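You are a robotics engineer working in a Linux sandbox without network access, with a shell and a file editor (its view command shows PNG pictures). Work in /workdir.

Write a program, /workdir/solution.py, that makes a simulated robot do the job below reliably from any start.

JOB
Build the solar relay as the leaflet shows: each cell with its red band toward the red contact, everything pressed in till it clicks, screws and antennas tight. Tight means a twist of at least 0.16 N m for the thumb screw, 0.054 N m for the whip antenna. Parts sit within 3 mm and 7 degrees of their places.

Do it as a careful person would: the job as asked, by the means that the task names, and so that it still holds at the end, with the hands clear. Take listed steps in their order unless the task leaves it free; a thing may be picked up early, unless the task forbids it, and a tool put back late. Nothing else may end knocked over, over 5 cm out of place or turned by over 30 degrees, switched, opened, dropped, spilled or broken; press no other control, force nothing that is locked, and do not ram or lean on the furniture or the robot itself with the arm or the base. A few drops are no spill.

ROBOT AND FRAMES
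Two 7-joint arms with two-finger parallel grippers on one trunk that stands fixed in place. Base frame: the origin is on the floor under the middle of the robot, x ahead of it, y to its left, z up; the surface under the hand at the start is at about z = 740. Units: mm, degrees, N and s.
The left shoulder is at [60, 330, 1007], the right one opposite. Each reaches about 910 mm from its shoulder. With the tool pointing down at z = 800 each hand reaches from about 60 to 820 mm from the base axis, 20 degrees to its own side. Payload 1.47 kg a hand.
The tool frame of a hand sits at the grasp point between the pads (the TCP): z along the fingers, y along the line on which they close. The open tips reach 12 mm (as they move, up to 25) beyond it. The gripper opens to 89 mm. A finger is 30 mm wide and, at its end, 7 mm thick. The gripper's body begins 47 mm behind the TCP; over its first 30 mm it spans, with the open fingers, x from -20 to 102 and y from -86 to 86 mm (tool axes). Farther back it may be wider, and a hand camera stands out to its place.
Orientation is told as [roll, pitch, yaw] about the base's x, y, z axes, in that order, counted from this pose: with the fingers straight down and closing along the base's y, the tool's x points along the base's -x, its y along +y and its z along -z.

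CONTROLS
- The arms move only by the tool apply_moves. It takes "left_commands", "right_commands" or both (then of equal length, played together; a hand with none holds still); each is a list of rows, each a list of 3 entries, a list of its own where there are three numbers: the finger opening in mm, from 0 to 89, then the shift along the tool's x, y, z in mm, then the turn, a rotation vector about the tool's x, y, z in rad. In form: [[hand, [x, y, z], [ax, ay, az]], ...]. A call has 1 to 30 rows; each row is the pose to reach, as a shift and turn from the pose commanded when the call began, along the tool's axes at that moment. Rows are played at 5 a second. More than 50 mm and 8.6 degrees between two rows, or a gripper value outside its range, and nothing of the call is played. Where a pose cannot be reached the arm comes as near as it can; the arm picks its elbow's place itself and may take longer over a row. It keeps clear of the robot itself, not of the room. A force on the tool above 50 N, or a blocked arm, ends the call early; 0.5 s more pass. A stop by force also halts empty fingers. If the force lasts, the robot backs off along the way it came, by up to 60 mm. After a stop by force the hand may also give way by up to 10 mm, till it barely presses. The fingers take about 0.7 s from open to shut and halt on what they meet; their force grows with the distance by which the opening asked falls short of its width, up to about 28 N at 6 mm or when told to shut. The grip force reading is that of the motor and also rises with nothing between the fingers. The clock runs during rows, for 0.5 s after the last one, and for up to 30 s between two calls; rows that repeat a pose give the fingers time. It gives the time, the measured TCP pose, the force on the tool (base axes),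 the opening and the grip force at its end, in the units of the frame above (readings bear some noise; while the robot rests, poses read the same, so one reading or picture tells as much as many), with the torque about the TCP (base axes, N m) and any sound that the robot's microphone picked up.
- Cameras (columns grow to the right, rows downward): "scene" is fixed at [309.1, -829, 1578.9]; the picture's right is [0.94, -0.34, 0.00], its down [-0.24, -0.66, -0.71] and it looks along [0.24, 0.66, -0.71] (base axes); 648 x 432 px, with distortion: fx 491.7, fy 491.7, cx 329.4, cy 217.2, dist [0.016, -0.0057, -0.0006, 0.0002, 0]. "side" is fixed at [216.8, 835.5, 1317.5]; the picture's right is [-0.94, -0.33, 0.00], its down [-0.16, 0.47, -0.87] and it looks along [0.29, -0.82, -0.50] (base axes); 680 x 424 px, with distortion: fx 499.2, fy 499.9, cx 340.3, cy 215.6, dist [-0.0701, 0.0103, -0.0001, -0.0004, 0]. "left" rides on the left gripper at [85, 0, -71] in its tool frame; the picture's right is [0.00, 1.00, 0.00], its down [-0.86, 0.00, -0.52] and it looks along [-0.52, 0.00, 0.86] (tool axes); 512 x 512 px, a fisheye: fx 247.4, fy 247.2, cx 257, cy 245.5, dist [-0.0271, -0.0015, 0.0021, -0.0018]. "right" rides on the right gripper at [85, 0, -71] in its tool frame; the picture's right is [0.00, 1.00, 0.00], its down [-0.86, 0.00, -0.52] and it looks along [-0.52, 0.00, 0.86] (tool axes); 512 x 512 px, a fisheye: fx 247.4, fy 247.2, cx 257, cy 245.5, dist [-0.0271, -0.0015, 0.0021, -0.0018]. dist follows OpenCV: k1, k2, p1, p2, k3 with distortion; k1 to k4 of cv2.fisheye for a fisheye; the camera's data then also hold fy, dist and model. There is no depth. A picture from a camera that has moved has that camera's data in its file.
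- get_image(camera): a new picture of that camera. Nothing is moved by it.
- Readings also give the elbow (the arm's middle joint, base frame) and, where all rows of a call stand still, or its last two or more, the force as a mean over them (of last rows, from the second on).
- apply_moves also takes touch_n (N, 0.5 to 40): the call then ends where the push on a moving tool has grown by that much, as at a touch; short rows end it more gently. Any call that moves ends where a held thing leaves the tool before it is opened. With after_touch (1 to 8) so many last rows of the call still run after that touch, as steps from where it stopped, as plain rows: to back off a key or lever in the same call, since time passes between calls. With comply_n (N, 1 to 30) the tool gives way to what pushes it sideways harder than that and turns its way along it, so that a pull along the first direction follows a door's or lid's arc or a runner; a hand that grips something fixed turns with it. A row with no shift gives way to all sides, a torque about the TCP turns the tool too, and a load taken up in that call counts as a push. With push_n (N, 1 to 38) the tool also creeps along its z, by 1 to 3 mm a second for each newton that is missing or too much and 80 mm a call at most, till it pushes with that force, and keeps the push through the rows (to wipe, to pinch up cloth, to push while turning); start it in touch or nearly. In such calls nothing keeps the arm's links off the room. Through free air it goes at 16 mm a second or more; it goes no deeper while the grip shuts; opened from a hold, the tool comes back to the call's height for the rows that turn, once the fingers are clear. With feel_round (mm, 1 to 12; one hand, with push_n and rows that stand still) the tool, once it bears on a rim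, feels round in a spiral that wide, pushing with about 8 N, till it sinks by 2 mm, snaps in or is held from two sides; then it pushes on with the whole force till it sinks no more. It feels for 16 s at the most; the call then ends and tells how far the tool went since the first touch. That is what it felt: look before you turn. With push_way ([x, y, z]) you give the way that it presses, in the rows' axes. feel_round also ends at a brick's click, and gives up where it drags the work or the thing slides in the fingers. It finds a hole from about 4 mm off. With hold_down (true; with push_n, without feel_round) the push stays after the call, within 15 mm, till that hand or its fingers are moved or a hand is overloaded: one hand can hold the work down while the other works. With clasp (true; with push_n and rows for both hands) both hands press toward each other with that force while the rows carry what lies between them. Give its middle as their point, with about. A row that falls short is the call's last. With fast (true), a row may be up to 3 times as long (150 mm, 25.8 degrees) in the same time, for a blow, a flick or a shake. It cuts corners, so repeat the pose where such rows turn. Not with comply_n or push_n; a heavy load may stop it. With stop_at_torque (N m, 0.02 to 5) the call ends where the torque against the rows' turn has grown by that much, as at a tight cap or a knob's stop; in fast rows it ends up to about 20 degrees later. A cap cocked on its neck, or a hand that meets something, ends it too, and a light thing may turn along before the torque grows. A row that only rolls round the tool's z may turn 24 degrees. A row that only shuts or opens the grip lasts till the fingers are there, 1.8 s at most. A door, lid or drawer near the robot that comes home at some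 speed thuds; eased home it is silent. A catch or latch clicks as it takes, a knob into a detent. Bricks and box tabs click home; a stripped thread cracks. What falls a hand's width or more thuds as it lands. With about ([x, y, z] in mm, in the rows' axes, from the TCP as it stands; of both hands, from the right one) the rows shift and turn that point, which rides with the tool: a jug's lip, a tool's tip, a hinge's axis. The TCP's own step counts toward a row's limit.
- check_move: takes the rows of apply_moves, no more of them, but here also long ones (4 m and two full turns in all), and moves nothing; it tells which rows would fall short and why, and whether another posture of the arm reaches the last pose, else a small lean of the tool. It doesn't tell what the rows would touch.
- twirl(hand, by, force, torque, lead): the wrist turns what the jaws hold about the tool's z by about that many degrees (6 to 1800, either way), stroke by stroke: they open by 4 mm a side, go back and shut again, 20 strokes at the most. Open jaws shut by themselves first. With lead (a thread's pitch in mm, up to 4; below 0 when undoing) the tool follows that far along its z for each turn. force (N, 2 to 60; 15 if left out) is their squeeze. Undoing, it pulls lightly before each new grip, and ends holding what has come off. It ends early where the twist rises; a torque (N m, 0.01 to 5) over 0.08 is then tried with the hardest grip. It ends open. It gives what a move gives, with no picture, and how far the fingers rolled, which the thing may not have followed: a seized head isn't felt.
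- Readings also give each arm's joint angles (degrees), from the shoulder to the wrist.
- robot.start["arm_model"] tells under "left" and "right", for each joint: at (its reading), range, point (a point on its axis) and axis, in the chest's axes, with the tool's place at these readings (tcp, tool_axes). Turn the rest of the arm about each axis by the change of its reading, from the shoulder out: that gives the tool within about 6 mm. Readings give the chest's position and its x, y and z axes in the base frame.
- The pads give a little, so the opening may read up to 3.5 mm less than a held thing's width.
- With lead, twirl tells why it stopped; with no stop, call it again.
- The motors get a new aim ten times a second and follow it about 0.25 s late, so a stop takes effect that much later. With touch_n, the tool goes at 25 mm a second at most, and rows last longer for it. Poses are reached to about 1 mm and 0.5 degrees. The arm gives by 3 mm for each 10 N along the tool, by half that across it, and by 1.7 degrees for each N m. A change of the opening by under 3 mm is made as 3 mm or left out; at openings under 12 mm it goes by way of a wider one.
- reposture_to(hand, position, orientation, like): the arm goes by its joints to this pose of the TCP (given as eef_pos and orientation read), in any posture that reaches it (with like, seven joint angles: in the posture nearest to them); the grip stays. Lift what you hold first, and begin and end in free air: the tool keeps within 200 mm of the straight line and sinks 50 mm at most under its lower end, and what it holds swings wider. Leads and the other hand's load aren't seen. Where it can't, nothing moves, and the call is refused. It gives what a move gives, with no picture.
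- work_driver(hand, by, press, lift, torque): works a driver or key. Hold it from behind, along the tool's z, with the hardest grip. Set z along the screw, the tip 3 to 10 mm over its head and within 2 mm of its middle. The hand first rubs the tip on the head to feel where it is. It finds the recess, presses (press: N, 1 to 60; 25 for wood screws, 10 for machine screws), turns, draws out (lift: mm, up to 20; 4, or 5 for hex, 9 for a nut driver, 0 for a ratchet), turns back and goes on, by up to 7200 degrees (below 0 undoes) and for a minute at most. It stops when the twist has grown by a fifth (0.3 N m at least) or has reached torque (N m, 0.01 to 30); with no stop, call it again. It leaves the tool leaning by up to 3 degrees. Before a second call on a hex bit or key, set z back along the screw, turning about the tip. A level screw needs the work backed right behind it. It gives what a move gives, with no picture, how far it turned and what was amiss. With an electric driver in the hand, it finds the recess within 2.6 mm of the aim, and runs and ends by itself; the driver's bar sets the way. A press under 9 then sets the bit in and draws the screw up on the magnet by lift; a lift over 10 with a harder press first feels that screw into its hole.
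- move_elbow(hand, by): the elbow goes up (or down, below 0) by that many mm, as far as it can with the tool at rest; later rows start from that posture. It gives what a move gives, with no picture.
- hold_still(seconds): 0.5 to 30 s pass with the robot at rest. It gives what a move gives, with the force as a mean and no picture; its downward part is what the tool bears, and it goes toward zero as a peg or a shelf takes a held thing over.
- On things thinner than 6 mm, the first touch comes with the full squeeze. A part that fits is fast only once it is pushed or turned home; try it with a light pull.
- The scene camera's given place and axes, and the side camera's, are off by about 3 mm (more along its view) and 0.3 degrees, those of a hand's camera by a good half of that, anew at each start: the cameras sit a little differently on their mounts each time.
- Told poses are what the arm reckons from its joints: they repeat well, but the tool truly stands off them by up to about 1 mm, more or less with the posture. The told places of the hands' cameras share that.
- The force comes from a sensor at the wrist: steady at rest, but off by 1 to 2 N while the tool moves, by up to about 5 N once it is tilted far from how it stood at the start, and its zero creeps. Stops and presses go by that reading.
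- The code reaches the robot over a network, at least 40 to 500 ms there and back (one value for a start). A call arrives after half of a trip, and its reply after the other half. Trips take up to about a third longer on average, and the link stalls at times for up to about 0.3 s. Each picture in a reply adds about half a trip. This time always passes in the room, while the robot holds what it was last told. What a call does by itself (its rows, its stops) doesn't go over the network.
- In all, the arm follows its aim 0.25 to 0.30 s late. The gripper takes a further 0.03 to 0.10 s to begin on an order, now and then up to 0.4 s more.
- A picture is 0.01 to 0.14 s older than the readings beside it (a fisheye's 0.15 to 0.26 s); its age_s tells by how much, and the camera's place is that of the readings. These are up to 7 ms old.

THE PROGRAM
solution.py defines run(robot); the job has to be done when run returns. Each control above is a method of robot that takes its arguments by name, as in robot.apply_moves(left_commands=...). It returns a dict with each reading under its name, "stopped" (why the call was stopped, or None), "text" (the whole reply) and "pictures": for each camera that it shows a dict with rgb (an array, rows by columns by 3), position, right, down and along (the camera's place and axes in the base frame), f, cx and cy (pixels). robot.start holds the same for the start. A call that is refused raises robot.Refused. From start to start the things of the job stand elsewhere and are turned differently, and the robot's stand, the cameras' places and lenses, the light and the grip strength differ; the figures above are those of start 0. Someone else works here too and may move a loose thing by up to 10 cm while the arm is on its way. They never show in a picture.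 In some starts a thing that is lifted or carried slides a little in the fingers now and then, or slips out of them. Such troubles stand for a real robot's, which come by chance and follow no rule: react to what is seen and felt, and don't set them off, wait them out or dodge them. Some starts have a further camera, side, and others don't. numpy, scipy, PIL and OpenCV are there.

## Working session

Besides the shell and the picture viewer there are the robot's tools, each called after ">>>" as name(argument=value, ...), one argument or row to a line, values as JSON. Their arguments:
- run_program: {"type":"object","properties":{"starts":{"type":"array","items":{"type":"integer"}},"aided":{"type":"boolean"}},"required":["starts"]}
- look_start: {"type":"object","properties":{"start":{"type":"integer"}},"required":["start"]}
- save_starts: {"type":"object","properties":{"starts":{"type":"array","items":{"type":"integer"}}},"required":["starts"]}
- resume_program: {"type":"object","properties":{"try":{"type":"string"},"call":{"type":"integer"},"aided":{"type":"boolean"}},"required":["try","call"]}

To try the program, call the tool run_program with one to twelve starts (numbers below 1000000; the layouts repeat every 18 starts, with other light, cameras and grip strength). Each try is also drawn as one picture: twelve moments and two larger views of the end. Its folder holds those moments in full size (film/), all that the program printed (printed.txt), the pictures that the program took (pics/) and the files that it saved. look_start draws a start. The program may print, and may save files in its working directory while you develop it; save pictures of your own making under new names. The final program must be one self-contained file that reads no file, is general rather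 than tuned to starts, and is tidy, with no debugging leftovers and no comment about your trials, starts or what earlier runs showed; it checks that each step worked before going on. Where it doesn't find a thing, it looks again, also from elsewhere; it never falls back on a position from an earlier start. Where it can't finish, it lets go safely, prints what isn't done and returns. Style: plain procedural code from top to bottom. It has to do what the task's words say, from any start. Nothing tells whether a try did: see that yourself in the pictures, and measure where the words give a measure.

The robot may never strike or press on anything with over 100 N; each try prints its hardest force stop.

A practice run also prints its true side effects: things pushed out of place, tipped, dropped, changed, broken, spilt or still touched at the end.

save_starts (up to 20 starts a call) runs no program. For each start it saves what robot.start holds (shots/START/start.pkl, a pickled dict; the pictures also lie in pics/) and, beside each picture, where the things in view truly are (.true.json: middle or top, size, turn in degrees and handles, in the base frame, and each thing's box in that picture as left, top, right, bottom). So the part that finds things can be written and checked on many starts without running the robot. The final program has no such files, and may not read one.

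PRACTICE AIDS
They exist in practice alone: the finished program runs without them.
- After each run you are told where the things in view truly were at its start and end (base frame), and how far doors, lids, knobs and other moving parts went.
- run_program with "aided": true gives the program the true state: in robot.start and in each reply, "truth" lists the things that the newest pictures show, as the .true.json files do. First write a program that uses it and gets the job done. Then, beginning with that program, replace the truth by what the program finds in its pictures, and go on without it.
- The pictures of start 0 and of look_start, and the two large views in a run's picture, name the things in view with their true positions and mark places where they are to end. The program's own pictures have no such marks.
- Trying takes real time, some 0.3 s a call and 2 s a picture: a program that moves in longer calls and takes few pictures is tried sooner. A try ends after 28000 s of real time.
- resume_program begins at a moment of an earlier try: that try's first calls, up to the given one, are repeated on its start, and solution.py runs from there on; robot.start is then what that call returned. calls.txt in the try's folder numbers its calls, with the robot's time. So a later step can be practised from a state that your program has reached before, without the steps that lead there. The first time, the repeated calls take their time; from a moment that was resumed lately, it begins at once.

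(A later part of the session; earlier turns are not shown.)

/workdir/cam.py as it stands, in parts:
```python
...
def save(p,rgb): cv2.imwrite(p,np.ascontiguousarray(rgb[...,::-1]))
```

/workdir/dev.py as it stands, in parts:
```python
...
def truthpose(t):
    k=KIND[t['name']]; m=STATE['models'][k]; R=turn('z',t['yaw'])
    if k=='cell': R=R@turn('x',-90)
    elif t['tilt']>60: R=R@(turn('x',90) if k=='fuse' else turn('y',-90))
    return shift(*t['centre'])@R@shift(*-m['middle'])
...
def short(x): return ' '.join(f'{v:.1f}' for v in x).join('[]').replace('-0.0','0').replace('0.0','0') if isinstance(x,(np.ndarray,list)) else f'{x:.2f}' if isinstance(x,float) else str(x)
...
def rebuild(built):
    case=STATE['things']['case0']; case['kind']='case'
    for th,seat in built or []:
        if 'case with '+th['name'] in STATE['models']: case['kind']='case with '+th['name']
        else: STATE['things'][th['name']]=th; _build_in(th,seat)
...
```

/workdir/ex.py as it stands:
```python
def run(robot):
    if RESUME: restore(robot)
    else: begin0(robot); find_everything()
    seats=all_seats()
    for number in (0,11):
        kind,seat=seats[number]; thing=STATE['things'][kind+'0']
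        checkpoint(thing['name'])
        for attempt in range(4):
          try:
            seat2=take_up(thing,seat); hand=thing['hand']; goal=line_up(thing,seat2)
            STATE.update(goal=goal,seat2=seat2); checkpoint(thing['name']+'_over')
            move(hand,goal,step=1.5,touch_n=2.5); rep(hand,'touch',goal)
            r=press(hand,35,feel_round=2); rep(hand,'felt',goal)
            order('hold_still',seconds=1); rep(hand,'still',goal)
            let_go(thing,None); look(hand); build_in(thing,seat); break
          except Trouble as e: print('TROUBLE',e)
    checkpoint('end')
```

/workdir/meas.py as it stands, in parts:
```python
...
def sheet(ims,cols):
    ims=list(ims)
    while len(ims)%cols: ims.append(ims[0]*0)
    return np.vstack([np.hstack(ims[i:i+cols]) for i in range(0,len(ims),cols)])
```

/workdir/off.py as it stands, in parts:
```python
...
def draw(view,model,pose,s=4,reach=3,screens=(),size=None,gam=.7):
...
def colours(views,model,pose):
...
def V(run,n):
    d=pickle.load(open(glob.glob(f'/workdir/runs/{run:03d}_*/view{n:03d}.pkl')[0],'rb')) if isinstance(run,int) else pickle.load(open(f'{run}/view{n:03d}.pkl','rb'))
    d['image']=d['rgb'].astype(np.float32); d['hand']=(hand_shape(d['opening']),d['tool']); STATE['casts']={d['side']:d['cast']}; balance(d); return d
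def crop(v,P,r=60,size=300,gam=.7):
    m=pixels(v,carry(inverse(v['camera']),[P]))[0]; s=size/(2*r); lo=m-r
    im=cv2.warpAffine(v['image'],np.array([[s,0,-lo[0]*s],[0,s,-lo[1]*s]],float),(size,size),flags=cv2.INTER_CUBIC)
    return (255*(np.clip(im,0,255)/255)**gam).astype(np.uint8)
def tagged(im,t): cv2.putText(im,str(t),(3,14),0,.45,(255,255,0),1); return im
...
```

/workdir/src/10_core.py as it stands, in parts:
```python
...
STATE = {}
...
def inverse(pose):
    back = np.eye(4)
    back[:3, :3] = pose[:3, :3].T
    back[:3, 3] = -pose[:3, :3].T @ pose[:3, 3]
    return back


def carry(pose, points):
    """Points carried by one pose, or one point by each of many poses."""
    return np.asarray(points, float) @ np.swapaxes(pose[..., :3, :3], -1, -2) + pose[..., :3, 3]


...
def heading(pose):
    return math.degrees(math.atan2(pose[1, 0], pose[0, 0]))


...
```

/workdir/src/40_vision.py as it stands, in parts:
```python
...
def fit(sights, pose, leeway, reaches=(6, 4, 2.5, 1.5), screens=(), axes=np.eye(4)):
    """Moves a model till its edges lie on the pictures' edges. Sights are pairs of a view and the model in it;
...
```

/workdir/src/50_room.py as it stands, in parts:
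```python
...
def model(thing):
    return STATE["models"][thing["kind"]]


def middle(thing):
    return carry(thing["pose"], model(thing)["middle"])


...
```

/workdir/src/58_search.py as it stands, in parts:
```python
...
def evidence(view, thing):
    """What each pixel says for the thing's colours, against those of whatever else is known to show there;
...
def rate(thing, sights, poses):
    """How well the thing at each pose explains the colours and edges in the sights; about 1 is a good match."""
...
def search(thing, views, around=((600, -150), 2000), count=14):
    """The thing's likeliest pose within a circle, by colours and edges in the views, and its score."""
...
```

```bash
cd /workdir && export OMP_NUM_THREADS=1 OPENBLAS_NUM_THREADS=1 && cat >> off.py <<'E'
def load(run,s,n):
    "a view with the world as it was then"
    v=V(glob.glob(f'/workdir/runs/{run:03d}_start{s}*')[0],n); v['n']=n; STATE['things']=v['things']; STATE['now']=dict(v.get('now') or {},truth=v['truth'])
    if 'case0' in v['things']: rebuild(v.get('built'))
    return v
def incase(T):
    c=truthpose([t for t in T if t['name']=='relay case'][0])
    for t in T:
        p=carry(inverse(c),t['centre'])
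        if abs(p[0])<120 and abs(p[1])<60: print('  ',t['name'],short(p),t['yaw']-heading(c),t['tilt'],t.get('foot_top_z'))
E
python - <<'E'
from off import *
import os
n=max(int(f[-7:-4]) for f in glob.glob('runs/009_start0/view*'))
incase(V(9,n)['truth'])
ims=[]
for s,ns in ((9,(15,16,17)),(0,(31,32,33))):
    for n in ns:
        v=load(12,s,n); th=v['things']['radio0']; print(s,n); incase(v['truth'])
        P=v['tool']@th['hold']; print(short(carry(P,model(th)['middle'])),short(P[:3,2]),[t for t in v['truth'] if 'radio' in t['name']])
        ims.append(tagged(crop(v,carry(P,model(th)['middle'])-[0,0,5],70,600),f'{s} {n}'))
save('v/a.png',sheet(ims,3))
E
```

```text
   relay case [0 0 18.0] 0.0 0 [740.0, 776.0]
   drying capsule [-10.8 44.8 19.0] 205.0 0 [744.0, 774.0]
   drying capsule [-10.2 -43.2 19.0] -44.0 0 [744.0, 774.0]
   radio module [22.5 26.4 18.0] 0.0 0 [749.0, 767.0]
   position module [66.5 27.2 18.0] 0.0 0 [749.0, 767.0]
   charger module [22.5 -25.6 18.0] 1.0 0 [749.0, 768.0]
   lithium cell [-68.0 -0.2 17.0] -1.0 12 [746.0, 769.0]
   lithium cell [-30 0.5 17.0] 1.0 1 [748.0, 767.0]
   fuse [-49.4 -33.9 14.0] -25.0 74 [742.0, 766.0]
   cell keeper [-48.4 22.2 33.0] 180.0 0 [767.0, 779.0]
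   cell keeper [-48.6 -21.9 33.0] 0.0 0 [767.0, 779.0]
9 15
   relay case [0 0 18.0] 0.0 0 [740.0, 776.0]
   radio module [22.5 26.4 64.0] 1.0 0 [795.0, 814.0]
[481.6 -207.9 803.7] [0 0 1.0] [{'name': 'radio module', 'centre': [481.0, -208.0, 804.0], 'size': [28.0, 32.0, 19.0], 'yaw': 180.0, 'tilt': 0, 'foot_top_z': [795.0, 814.0]}]
9 16
   relay case [0 0 18.0] 0.0 0 [740.0, 776.0]
   radio module [22.6 25.4 32.0] 0.0 3 [762.0, 782.0]
[481.8 -207.7 771.6] [0 0 1.0] [{'name': 'radio module', 'centre': [481.0, -207.0, 772.0], 'size': [28.0, 32.0, 19.0], 'yaw': 179.0, 'tilt': 3, 'foot_top_z': [762.0, 782.0]}]
9 17
   relay case [0 0 18.0] 0.0 0 [740.0, 776.0]
   radio module [22.5 27.4 26.0] 0.0 5 [755.0, 777.0]
[482.6 -204.2 791.0] [0 0 1.0] [{'name': 'radio module', 'centre': [481.0, -208.0, 766.0], 'size': [28.0, 32.0, 19.0], 'yaw': 179.0, 'tilt': 5, 'foot_top_z': [755.0, 777.0]}]
0 31
   relay case [0 0 18.0] 0.0 0 [740.0, 776.0]
   radio module [23.5 26.4 65.0] 0.0 1 [795.0, 814.0]
[604.7 -128.5 804.9] [0 0 1.0] [{'name': 'radio module', 'centre': [605.0, -129.0, 805.0], 'size': [28.0, 32.0, 19.0], 'yaw': -91.0, 'tilt': 1, 'foot_top_z': [795.0, 814.0]}]
0 32
   relay case [0 0 18.0] 0.0 0 [740.0, 776.0]
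   radio module [21.6 25.4 31.0] 0.0 2 [761.0, 781.0]
[604.0 -126.7 771.0] [0 0 1.0] [{'name': 'radio module', 'centre': [604.0, -127.0, 771.0], 'size': [28.0, 32.0, 19.0], 'yaw': -91.0, 'tilt': 2, 'foot_top_z': [761.0, 781.0]}]
0 33
   relay case [0 0 18.0] 0.0 0 [740.0, 776.0]
   radio module [21.5 27.4 26.0] 0.0 12 [753.0, 778.0]
[606.1 -126.7 795.0] [0 0 1.0] [{'name': 'radio module', 'centre': [605.0, -127.0, 766.0], 'size': [28.0, 32.0, 19.0], 'yaw': -91.0, 'tilt': 12, 'foot_top_z': [753.0, 778.0]}]
```

View /workdir/v/a.png

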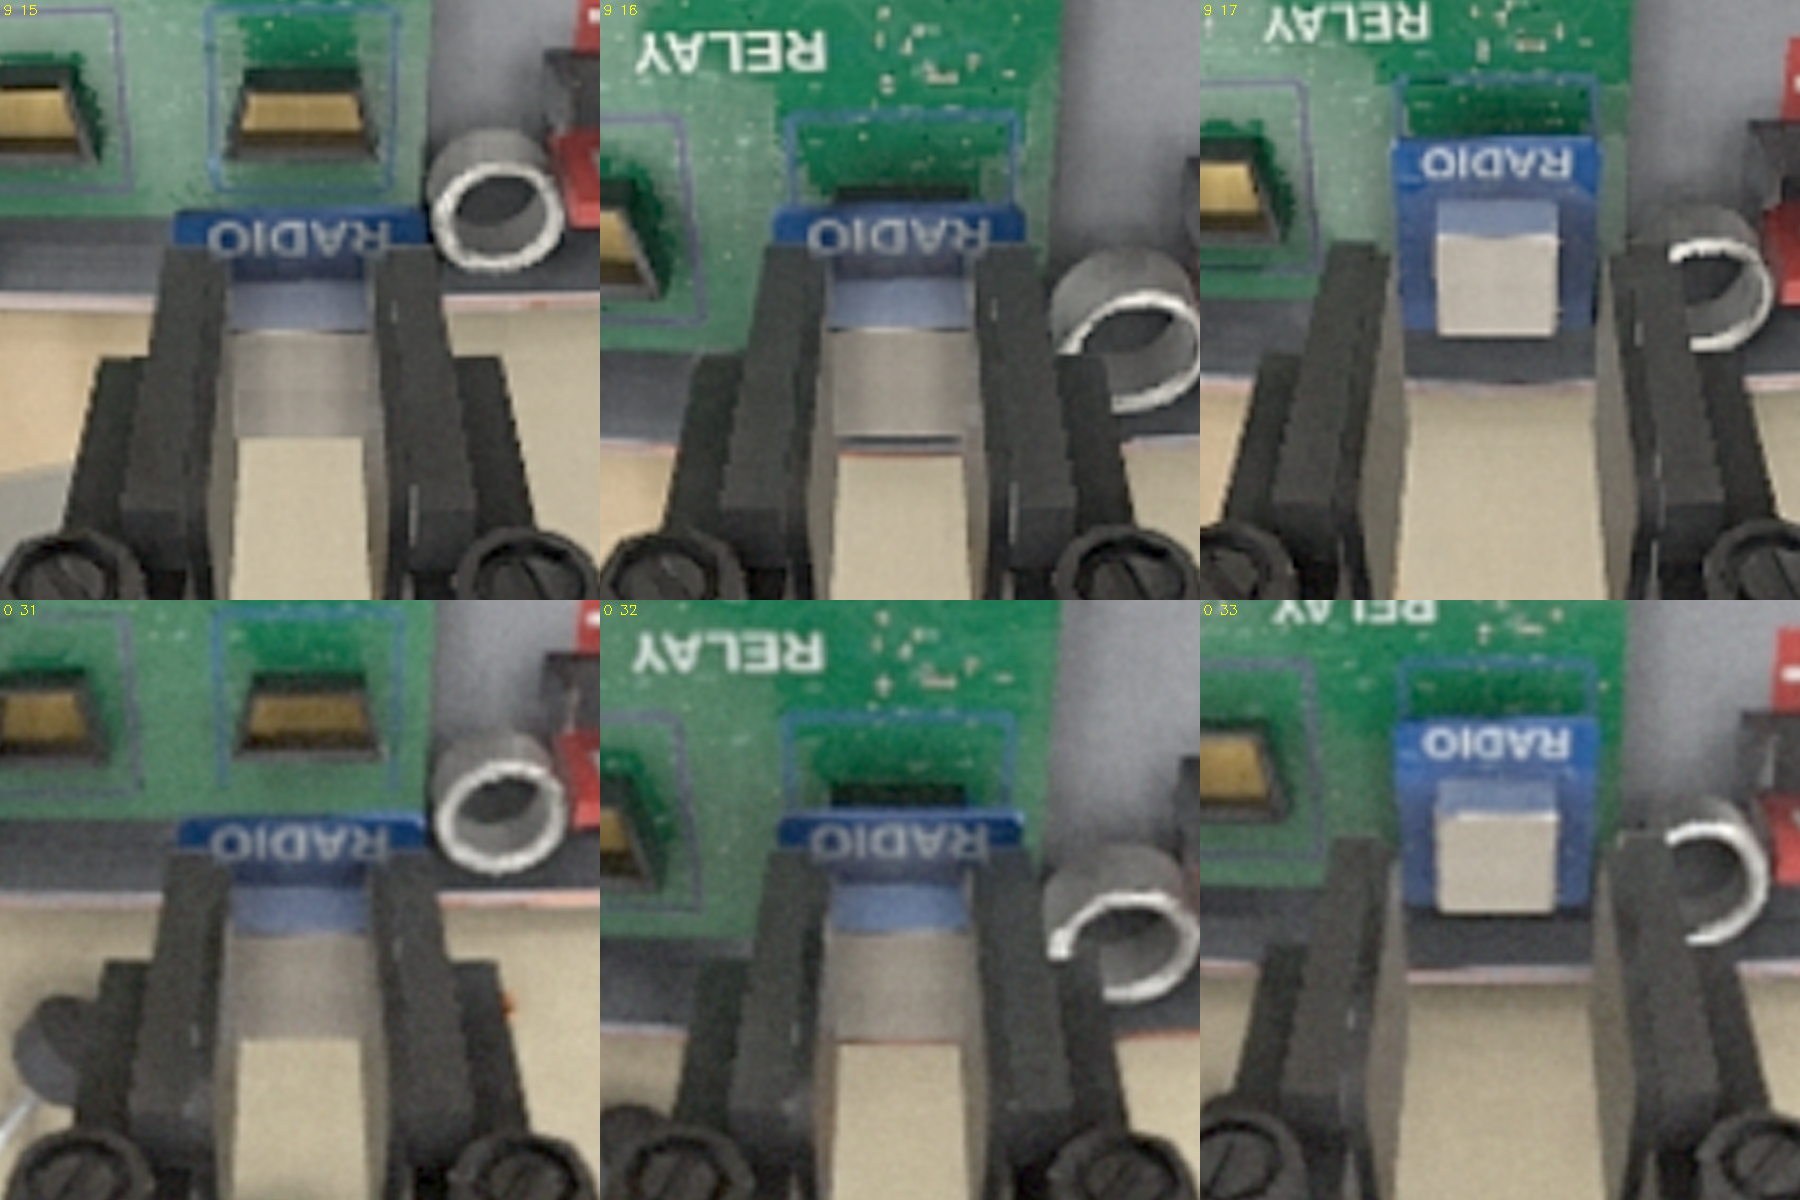

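```bash
cd /workdir && export OMP_NUM_THREADS=1 OPENBLAS_NUM_THREADS=1 && python - <<'E'
from off import *
ims=[]
for s,ns in ((9,(18,19)),(0,(34,35))):
    vs=[load(12,s,n) for n in ns]; th=STATE['things']['lid0']; P=th['pose']
    sights=[evidence(v,th) for v in vs]
    print(rate(th,sights,P[None]),search(th,vs,(middle(th),25),1)[1], fit([(v,model(th)) for v in vs],P,[3,3,1,.5,.5,3])[1]); colours(vs,model(th),P)
    for v in vs: ims.append(draw(v,model(th),P,size=800))
save('v/a.png',sheet(ims,2))
E
```

```text
[0.15178162] 0.30363838214390565 0.5876565938941842
    grey 566 [[123, 126, 124], [133, 135, 131], [159, 160, 154]] fit 0.75
    black 2 [[31, 33, 35], [50, 47, 42], [69, 61, 49]] fit 0.59
    brass 5 [[146, 137, 115], [211, 179, 107], [209, 202, 154]] fit 0.0
[0.22121353] 0.41678346240710396 0.5570572725007051
    grey 562 [[117, 122, 122], [140, 141, 137], [155, 159, 159]] fit 0.78
    black 2 [[19, 20, 20], [38, 37, 33], [56, 53, 46]] fit 0.76
    brass 5 [[157, 124, 56], [159, 139, 96], [215, 183, 117]] fit 0.37
```

View /workdir/v/a.png

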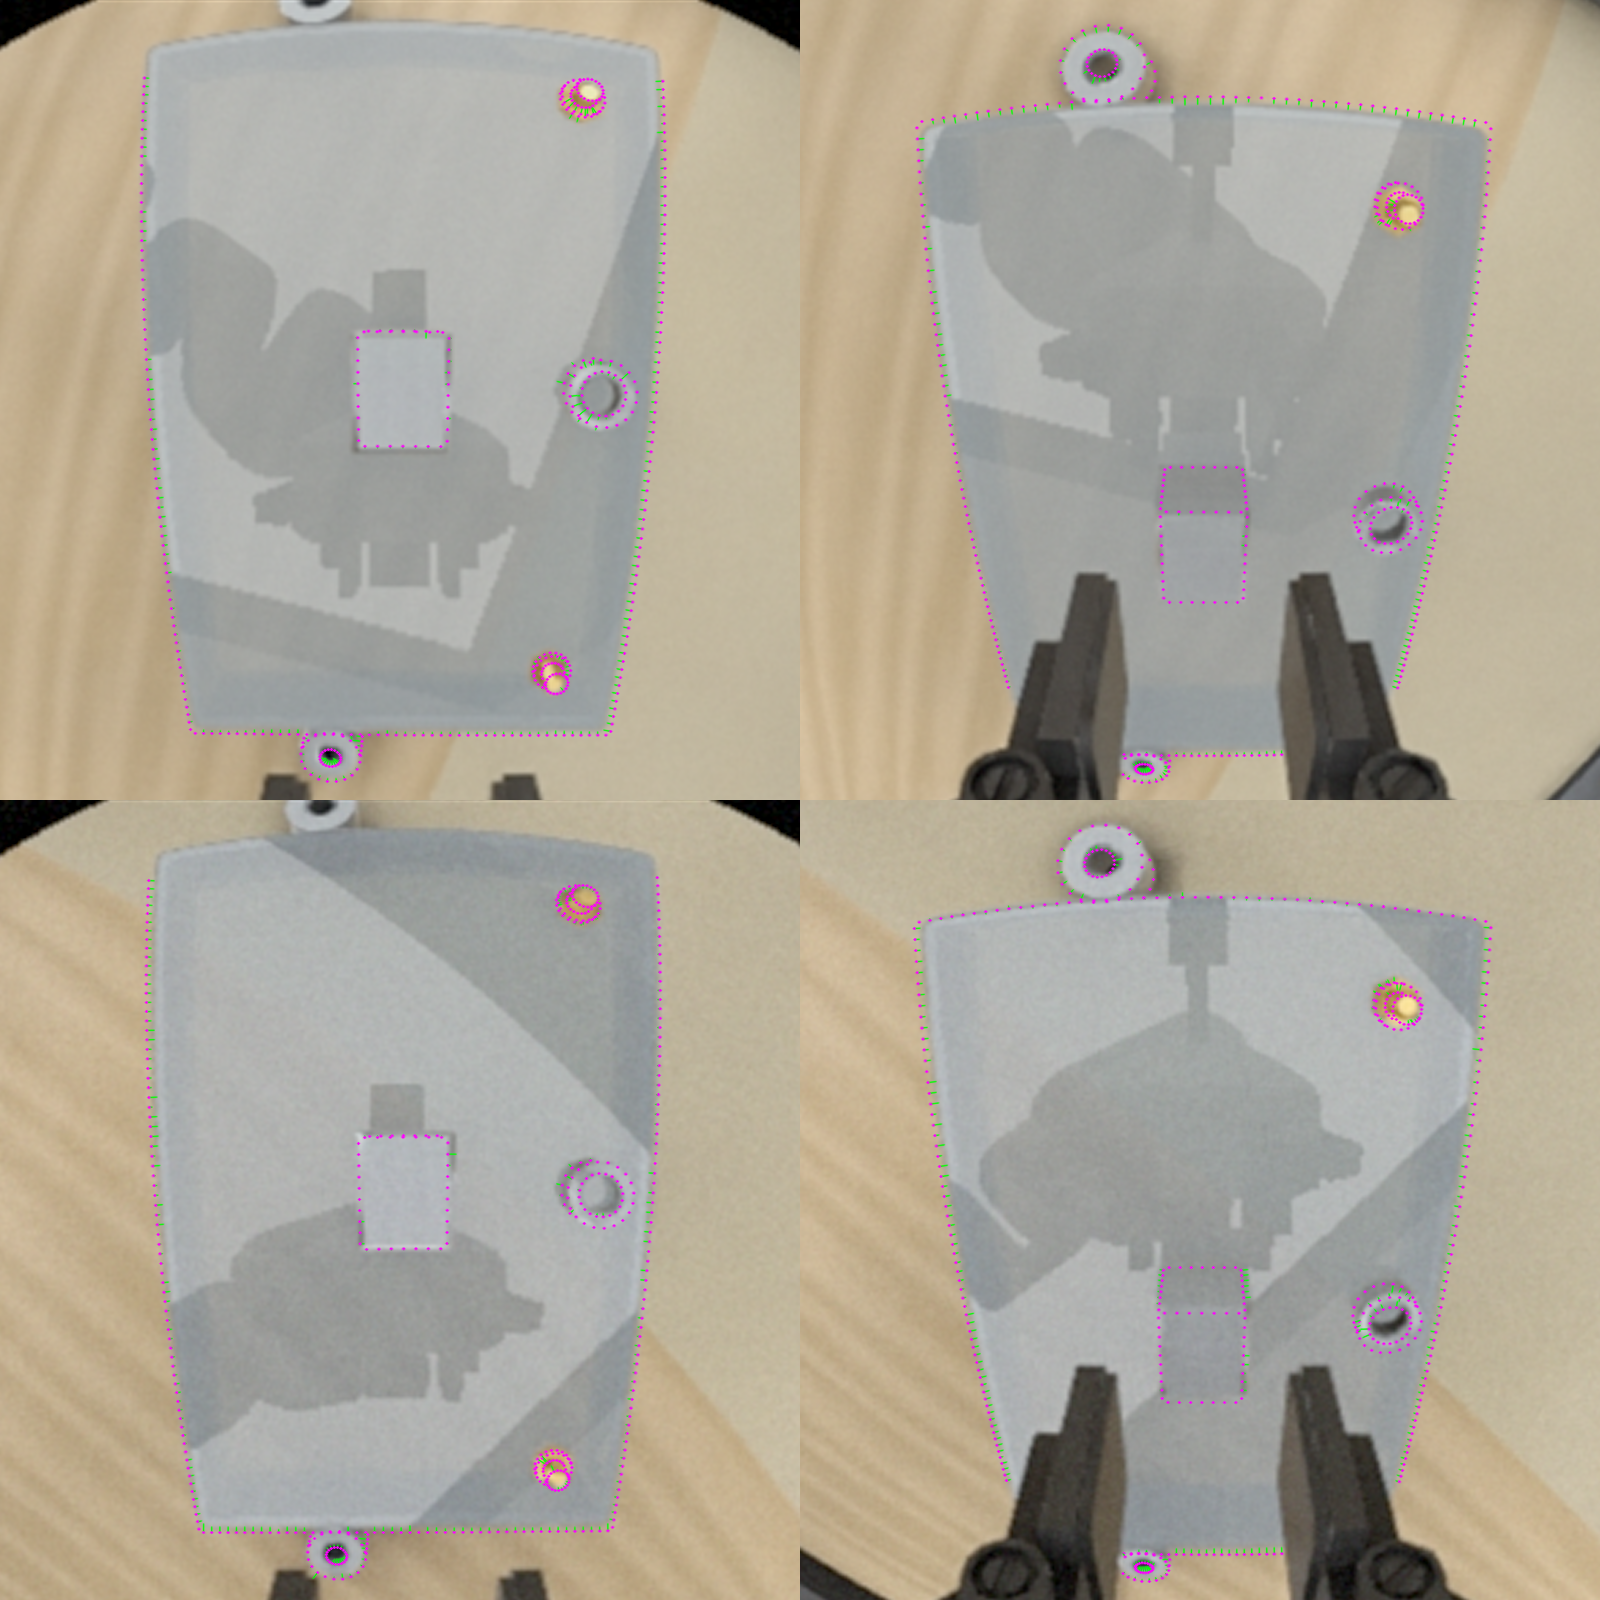

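```bash
cd /workdir; ls; wc -l src/*.py dev.py ex.py off.py; cat build.sh; cat src/10_core.py src/20_arm.py src/30_shapes.py
```

```text
__pycache__
ba.py
ba2.py
base.py
build.sh
cam.py
cols.pkl
dev.py
ex.py
ex_mech.py
ex_survey.py
meas.py
mont.py
off.py
pics
runs
shots
six0r.npy
solution.py
src
start0
t.py
t2.py
t3.py
t4.py
t5.py
t6.py
t7.py
t8.py
up.py
v
   84 src/10_core.py
   82 src/20_arm.py
  166 src/30_shapes.py
  191 src/35_things.py
  161 src/40_vision.py
   84 src/50_room.py
  147 src/55_motion.py
   70 src/57_look.py
  216 src/58_search.py
  113 src/59_find.py
  299 src/60_plan.py
  174 src/70_steps.py
   56 dev.py
   17 ex.py
   90 off.py
 1950 total
#!/bin/bash
# ./build.sh            final program;   [R=runs/X/check_N.pkl] ./build.sh ex.py   with dev helpers and an experiment
cd /workdir
if [ -z "$1" ]; then cat src/*.py > solution.py; else cat src/*.py dev.py "$@" > solution.py; fi
if [ -n "$R" ]; then python -c "import base64,zlib;print('RESUME='+repr(base64.b64encode(zlib.compress(open('$R','rb').read()))))" >> solution.py; fi
python -m py_compile solution.py && wc -l solution.py
"""Builds the solar relay of the leaflet. Lengths are in mm, angles in degrees, poses are 4x4 matrices."""
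import functools
import itertools
import math
import time

import cv2
import numpy as np
from scipy import ndimage
from scipy.spatial.transform import Rotation

HANDS = ("right", "left")
TABLE = 740.0
UP = np.array([0.0, 0.0, 1.0])
STATE = {}


# ---------------------------------------------------------------- poses

def shift(x=0.0, y=0.0, z=0.0):
    pose = np.eye(4)
    pose[:3, 3] = x, y, z
    return pose


def turn(axis, degrees):
    """A turn about "x", "y", "z" or a unit vector."""
    vector = np.eye(3)["xyz".index(axis)] if isinstance(axis, str) else np.asarray(axis)
    return twist(np.r_[0, 0, 0, vector * math.radians(degrees)])


def twist(six):
    """The pose given by a shift and a rotation vector (rad)."""
    pose = shift(*six[:3])
    pose[:3, :3] = cv2.Rodrigues(np.array(six[3:], float))[0]
    return pose


def untwist(pose):
    return np.r_[pose[:3, 3], Rotation.from_matrix(pose[:3, :3]).as_rotvec()]


def inverse(pose):
    back = np.eye(4)
    back[:3, :3] = pose[:3, :3].T
    back[:3, 3] = -pose[:3, :3].T @ pose[:3, 3]
    return back


def carry(pose, points):
    """Points carried by one pose, or one point by each of many poses."""
    return np.asarray(points, float) @ np.swapaxes(pose[..., :3, :3], -1, -2) + pose[..., :3, 3]


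def unit(vectors):
    return vectors / (np.linalg.norm(vectors, axis=-1, keepdims=True) + 1e-12)


def apart(one, other):
    """Distance and angle between two poses."""
    six = untwist(inverse(one) @ other)
    return np.linalg.norm(six[:3]), math.degrees(np.linalg.norm(six[3:]))


def heading(pose):
    return math.degrees(math.atan2(pose[1, 0], pose[0, 0]))


def lifted(pose, height):
    return shift(z=height) @ pose


def between(start, end, count):
    """Evenly spaced poses along the straight way, the end included."""
    six = untwist(inverse(start) @ end)
    return np.array([start @ twist(six * (k + 1) / count) for k in range(count)])


def lean(poses):
    """How far tool poses lean from straight down."""
    return np.degrees(np.arccos(np.clip(-poses[..., 2, 2], -1, 1)))


DOWN = np.diag([-1.0, 1.0, -1.0, 1.0])


# ---------------------------------------------------------------- arm model

def chain(hand, joints):
    """Tool poses, joint places and joint axes for rows of joint angles."""
    arm = STATE["arms"][hand]
    angles = np.radians(joints - arm["at"])
    frames = np.broadcast_to(np.eye(3), (len(joints), 3, 3))
    origins = np.zeros((len(joints), 3))
    places, axes = [], []
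    for axis, point, angle in zip(arm["axis"], arm["point"], angles.T):
        places.append(frames @ point + origins)
        axes.append(frames @ axis)
        cross = np.cross(np.eye(3), axis)
        frames = frames @ (np.eye(3) + np.sin(angle)[:, None, None] * cross
                           + (1 - np.cos(angle))[:, None, None] * (cross @ cross))
        origins = places[-1] - frames @ point
    poses = np.tile(np.eye(4), (len(joints), 1, 1))
    poses[:, :3, :3] = frames @ arm["tool_axes"].T
    poses[:, :3, 3] = frames @ arm["tcp"] + origins
    return poses, np.stack(places, 1), np.stack(axes, 1)


def solve(hand, poses, swivel=0.0, seeds=None):
    """Elbow-up joint angles for tool poses, with the third joint at swivel; and whether each pose is met."""
    arm = STATE["arms"][hand]
    poses = np.asarray(poses)
    if seeds is None:
        wrists = poses[:, :3, 3] - 240 * poses[:, :3, 2] - arm["point"][0]
        joints = np.tile([0.0, 30, swivel, 100, 0, 70, 0], (len(poses), 1))
        joints[:, 0] = np.degrees(np.arctan2(wrists[:, 1], wrists[:, 0])) * arm["axis"][0, 2]
        between = np.swapaxes(chain(hand, joints)[0][:, :3, :3], 1, 2) @ poses[:, :3, :3]
        joints[:, 6] = arm["roll"] * np.degrees(np.arctan2(between[:, 1, 0] - between[:, 0, 1],
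                                                           between[:, 0, 0] + between[:, 1, 1]))
    else:
        joints = np.array(seeds, float)
    free = [0, 1, 3, 4, 5, 6]
    for _ in range(22):
        now, places, axes = chain(hand, joints)
        off = poses[:, :3, 3] - now[:, :3, 3]
        spin = Rotation.from_matrix(poses[:, :3, :3] @ np.swapaxes(now[:, :3, :3], 1, 2)).as_rotvec()
        miss = np.concatenate([off, 250 * spin], 1)
        if np.abs(miss).max() < 0.2:
            break
        slope = np.concatenate([np.cross(axes, now[:, None, :3, 3] - places), 250 * axes], 2)[:, free]
        step = np.linalg.solve(slope @ np.swapaxes(slope, 1, 2) + 100 * np.eye(6), slope @ miss[..., None])[..., 0]
        joints[:, free] += np.degrees(step) / np.maximum(1, np.abs(step).max(1, keepdims=True) / 0.5)
        joints[:, 3] = np.maximum(joints[:, 3], 22)
    if seeds is None:
        joints[:, 6] = (joints[:, 6] + 180) % 360 - 180
    inside = ((joints > arm["range"][:, 0] + 7) & (joints < arm["range"][:, 1] - 7)).all(1)
    return joints, inside & (np.linalg.norm(miss, axis=1) < 1.5) & (joints[:, 3] > 28) & (joints[:, 5] > -5)


def postures(hand, poses):
    """For each tool pose the joint angles, and how awkward they are; infinite where it is out of reach."""
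    poses = np.asarray(poses)
    joints, costs = np.zeros((len(poses), 7)), np.full(len(poses), np.inf)
    wrists = poses[:, :3, 3] - 260 * poses[:, :3, 2] - STATE["arms"][hand]["point"][0]
    left = (np.linalg.norm(wrists, axis=1) < 745) & (np.linalg.norm(wrists[:, :2], axis=1) > 170)
    for swivel in (0, 35, -35):
        if left.any():
            joints[left], met = solve(hand, poses[left], swivel)
            costs[left] = np.where(met, abs(swivel) / 35, np.inf)
            left &= np.isinf(costs) & (np.abs(joints[:, 6]) > 150)
    for spare in (joints[:, 3] - 28, joints[:, 5] + 5, 168 - np.abs(joints[:, 6]), 168 - np.abs(joints[:, 4])):
        costs += 2 * np.maximum(1 - spare / 22, 0) ** 2
    return joints, costs


def read_arms(start):
    chest = np.array(start["chest position"], float)
    axes = np.array(start["chest axes"], float)
    STATE["arms"] = {}
    for hand in HANDS:
        told = {key: np.array(value, float) for key, value in start["arm_model"][hand].items()}
        arm = dict(at=told["at"], range=told["range"], axis=unit(told["axis"] @ axes),
                   point=told["point"] @ axes + chest, tcp=told["tcp"] @ axes + chest,
                   tool_axes=told["tool_axes"] @ axes)
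        arm["roll"] = np.sign(arm["axis"][6] @ arm["tool_axes"][2])
        STATE["arms"][hand] = arm


# ---------------------------------------------------------------- shapes

# Each colour with the least and most light on it, and the most white sheen.
COLOURS = dict(
    mat=((168, 156, 127), 0.5, 1.2, 0), paper=((208, 204, 194), 0.7, 1.15, 0), black=((48, 47, 45), 0.3, 1.5, 0),
    slate=((80, 80, 83), 0.4, 1.4, 0), grey=((138, 141, 138), 0.72, 1.25, 0), steel=((172, 166, 155), 0.35, 1.45, 0),
    white=((218, 214, 202), 0.4, 1.1, 0), cream=((222, 214, 188), 0.3, 1.1, 0), brass=((190, 140, 55), 0.25, 1.3, 25),
    yellow=((160, 138, 42), 0.5, 1.15, 75), orange=((212, 120, 55), 0.28, 1.1, 45), red=((150, 40, 36), 0.35, 1.25, 75),
    purple=((66, 38, 84), 0.55, 1.25, 80), blue=((38, 58, 100), 0.55, 1.2, 80), navy=((45, 54, 100), 0.6, 1.2, 70),
    teal=((58, 142, 138), 0.35, 1.1, 35), green=((52, 104, 48), 0.35, 1.2, 35), board=((35, 92, 58), 0.5, 1.15, 75),
    pink=((140, 112, 105), 0.6, 1.4, 0))
NAMES = list(COLOURS)
SIGHTS = unit(np.array([(math.cos(2.39996 * k) * math.sqrt(1 - z * z), math.sin(2.39996 * k) * math.sqrt(1 - z * z), z)
                        for k, z in enumerate(np.linspace(-0.99, 0.99, 120))]))


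def prism(outline, low, high, colour, taper=1.0, flat=False, place=np.eye(4)):
    """A convex solid between two heights. A flat one is only print on a face."""
    outline = np.array(outline, float)
    middle = outline.mean(0)
    count = len(outline)
    foot = carry(place, np.c_[outline, np.full(count, low)])
    top = carry(place, np.c_[middle + (outline - middle) * taper, np.full(count, high)])
    sides = unit(np.cross(np.roll(foot, -1, 0) - foot, top - foot))
    normals = np.r_[sides, [-place[:3, 2], place[:3, 2]]]
    offsets = (normals * np.r_[foot, foot[:1], top[:1]]).sum(1)
    return dict(foot=foot, top=top, normals=normals, offsets=offsets, colour=NAMES.index(colour), flat=flat)


def box(xs, ys, zs, colour, **more):
    return prism([(xs[0], ys[0]), (xs[1], ys[0]), (xs[1], ys[1]), (xs[0], ys[1])], *zs, colour, **more)


def block(x, y, length, width, zs, colour, **more):
    return box((x - length / 2, x + length / 2), (y - width / 2, y + width / 2), zs, colour, **more)


def rod(x, y, diameter, zs, colour, **more):
    angles = np.arange(20) * math.pi / 10
    return prism(np.c_[x + diameter * 0.504 * np.cos(angles), y + diameter * 0.504 * np.sin(angles)], *zs, colour, **more)


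def label(x, y, length, width, z, colour):
    return block(x, y, length, width, (z - 0.1, z + 0.1), colour, flat=True)


def hole(x, y, diameter, z, colour="black"):
    return rod(x, y, diameter, (z - 0.1, z + 0.1), colour, flat=True)


def moved(solid, pose):
    normals = solid["normals"] @ pose[:3, :3].T
    return dict(solid, foot=carry(pose, solid["foot"]), top=carry(pose, solid["top"]), normals=normals,
                offsets=solid["offsets"] + normals @ pose[:3, 3])


def shape(solids):
    """Solids stacked for casting rays and measuring distances."""
    corners = np.concatenate([np.r_[solid["foot"], solid["top"]] for solid in solids])
    middle = (corners.min(0) + corners.max(0)) / 2
    return dict(solids=solids, corners=corners, middle=middle, radius=np.linalg.norm(corners - middle, axis=1).max(),
                normals=np.concatenate([solid["normals"] for solid in solids]),
                offsets=np.concatenate([solid["offsets"] for solid in solids]),
                starts=np.cumsum([0] + [len(solid["offsets"]) for solid in solids[:-1]]),
                colours=np.array([solid["colour"] for solid in solids]))


def cast(model, origins, ways):
    """For rays in the model's frame: the distance to the first solid and that solid's index."""
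    along = (ways @ model["normals"].T).astype(np.float32)
    along[along == 0] = 1e-9
    steps = (model["offsets"] - origins @ model["normals"].T).astype(np.float32) / along
    enter = np.maximum.reduceat(np.where(along < 0, steps, -np.inf), model["starts"], axis=1)
    leave = np.minimum.reduceat(np.where(along > 0, steps, np.inf), model["starts"], axis=1)
    enter[(enter > leave) | (leave < 0)] = np.inf
    return enter.min(1), enter.argmin(1)


def distance(model, points):
    """About how far points in the model's frame lie outside it; below 0 inside."""
    heights = points @ model["normals"].T - model["offsets"]
    return np.maximum.reduceat(heights, model["starts"], axis=1).min(1)


def spread(start, end, pitch):
    count = max(1, round(np.linalg.norm(end - start) / pitch))
    return start + (end - start) * ((np.arange(count) + 0.5) / count)[:, None]


def edges_of(solids, pitch):
    """Points on the solids' edges: place, direction, the normals of both faces, the solid's index, a length."""
    rows = []
    for index, solid in enumerate(solids):
        foot, top, normals = solid["foot"], solid["top"], solid["normals"]
        for k in range(len(foot)):
            lines = [(top[k - 1], top[k], k - 1, -1)]
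            if not solid["flat"]:
                lines += [(foot[k - 1], foot[k], k - 1, -2), (foot[k], top[k], k - 1, k)]
            for start, end, one, other in lines:
                points = spread(start, end, pitch)
                rest = np.r_[unit(end - start), normals[one % len(foot)], normals[other], index,
                             np.linalg.norm(end - start) / len(points)]
                rows.append(np.c_[points, np.tile(rest, (len(points), 1))])
    return np.concatenate(rows)


def skin_of(model, count):
    """Evenly strewn points on the outer surface: place, colour, and the area that each shows along every sight."""
    faces = []
    for solid in model["solids"]:
        foot, top = solid["foot"], solid["top"]
        for k in range(len(foot)):
            faces += [(foot[k - 1], foot[k], top[k]), (foot[k - 1], top[k], top[k - 1]),
                      (top.mean(0), top[k - 1], top[k]), (foot.mean(0), foot[k], foot[k - 1])]
    faces = np.array(faces)
    normals = np.cross(faces[:, 1] - faces[:, 0], faces[:, 2] - faces[:, 0]) / 2
    areas = np.cumsum(np.linalg.norm(normals, axis=1))
    picks = np.searchsorted(areas, (np.arange(count) + 0.5) / count * areas[-1])
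    root, share = np.sqrt(np.arange(count) * 0.7548777 % 1), np.arange(count) * 0.5698403 % 1
    points = (np.c_[1 - root, root * (1 - share), root * share][:, :, None] * faces[picks]).sum(1)
    normals = unit(normals[picks])
    depth, first = cast(model, points + 0.5 * normals, -normals)
    outer = depth > 0.45
    points, normals, first = points[outer], normals[outer], first[outer]
    shown = [np.maximum(normals @ sight, 0) * np.isinf(cast(model, points + 0.3 * normals, np.tile(sight, (len(points), 1)))[0])
             for sight in SIGHTS]
    return dict(points=points, colours=model["colours"][first], shown=np.array(shown) * areas[-1] / count)


def strew(weights, count):
    """Indices that follow the weights evenly."""
    return np.searchsorted(np.cumsum(weights), (np.arange(count) + 0.5) / count * weights.sum())


def facing(edges, sights):
    """Which edge points lie on an outline or a crease, seen from these directions."""
    one, other = (edges[:, 6:9] * sights).sum(1), (edges[:, 9:12] * sights).sum(1)
    sharp = (edges[:, 6:9] * edges[:, 9:12]).sum(1) < 0.7
    return (((one * other < 0) | (sharp & (np.minimum(one, other) > 0)))
            & (np.abs((edges[:, 3:6] * sights).sum(1)) < 0.93))


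def looks_of(model):
    """For every sight a few points of the skin, of the edges and just along them; and the area and length they stand for."""
    count, skin = int(np.clip(2.5 * model["radius"], 56, 220)), model["skin"]
    looks = dict(points=[], colours=[], area=skin["shown"].sum(1), length=[])
    for sight, shown in zip(SIGHTS, skin["shown"]):
        edges = model["edges"][facing(model["edges"], sight)]
        edges = edges[np.isinf(cast(model, edges[:, :3] + 0.7 * sight, sight[None])[0])]
        lengths = edges[:, 13] * np.linalg.norm(np.cross(edges[:, 3:6], sight), axis=1)
        on_skin, edges = strew(shown, count), edges[strew(lengths, count)]
        looks["points"].append(np.r_[skin["points"][on_skin], edges[:, :3], edges[:, :3] + edges[:, 3:6]])
        looks["colours"].append(skin["colours"][on_skin])
        looks["length"].append(lengths.sum())
    return {key: np.array(values, int if key == "colours" else np.float32) for key, values in looks.items()}


def model_of(solids, pitch=2.5):
    model = shape(solids)
    model["pieces"] = [shape([solid]) for solid in solids if not solid["flat"]]
    model["edges"] = edges_of(solids, pitch)
    model["skin"] = skin_of(model, 900)
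    model["looks"] = looks_of(model)
    return model
```

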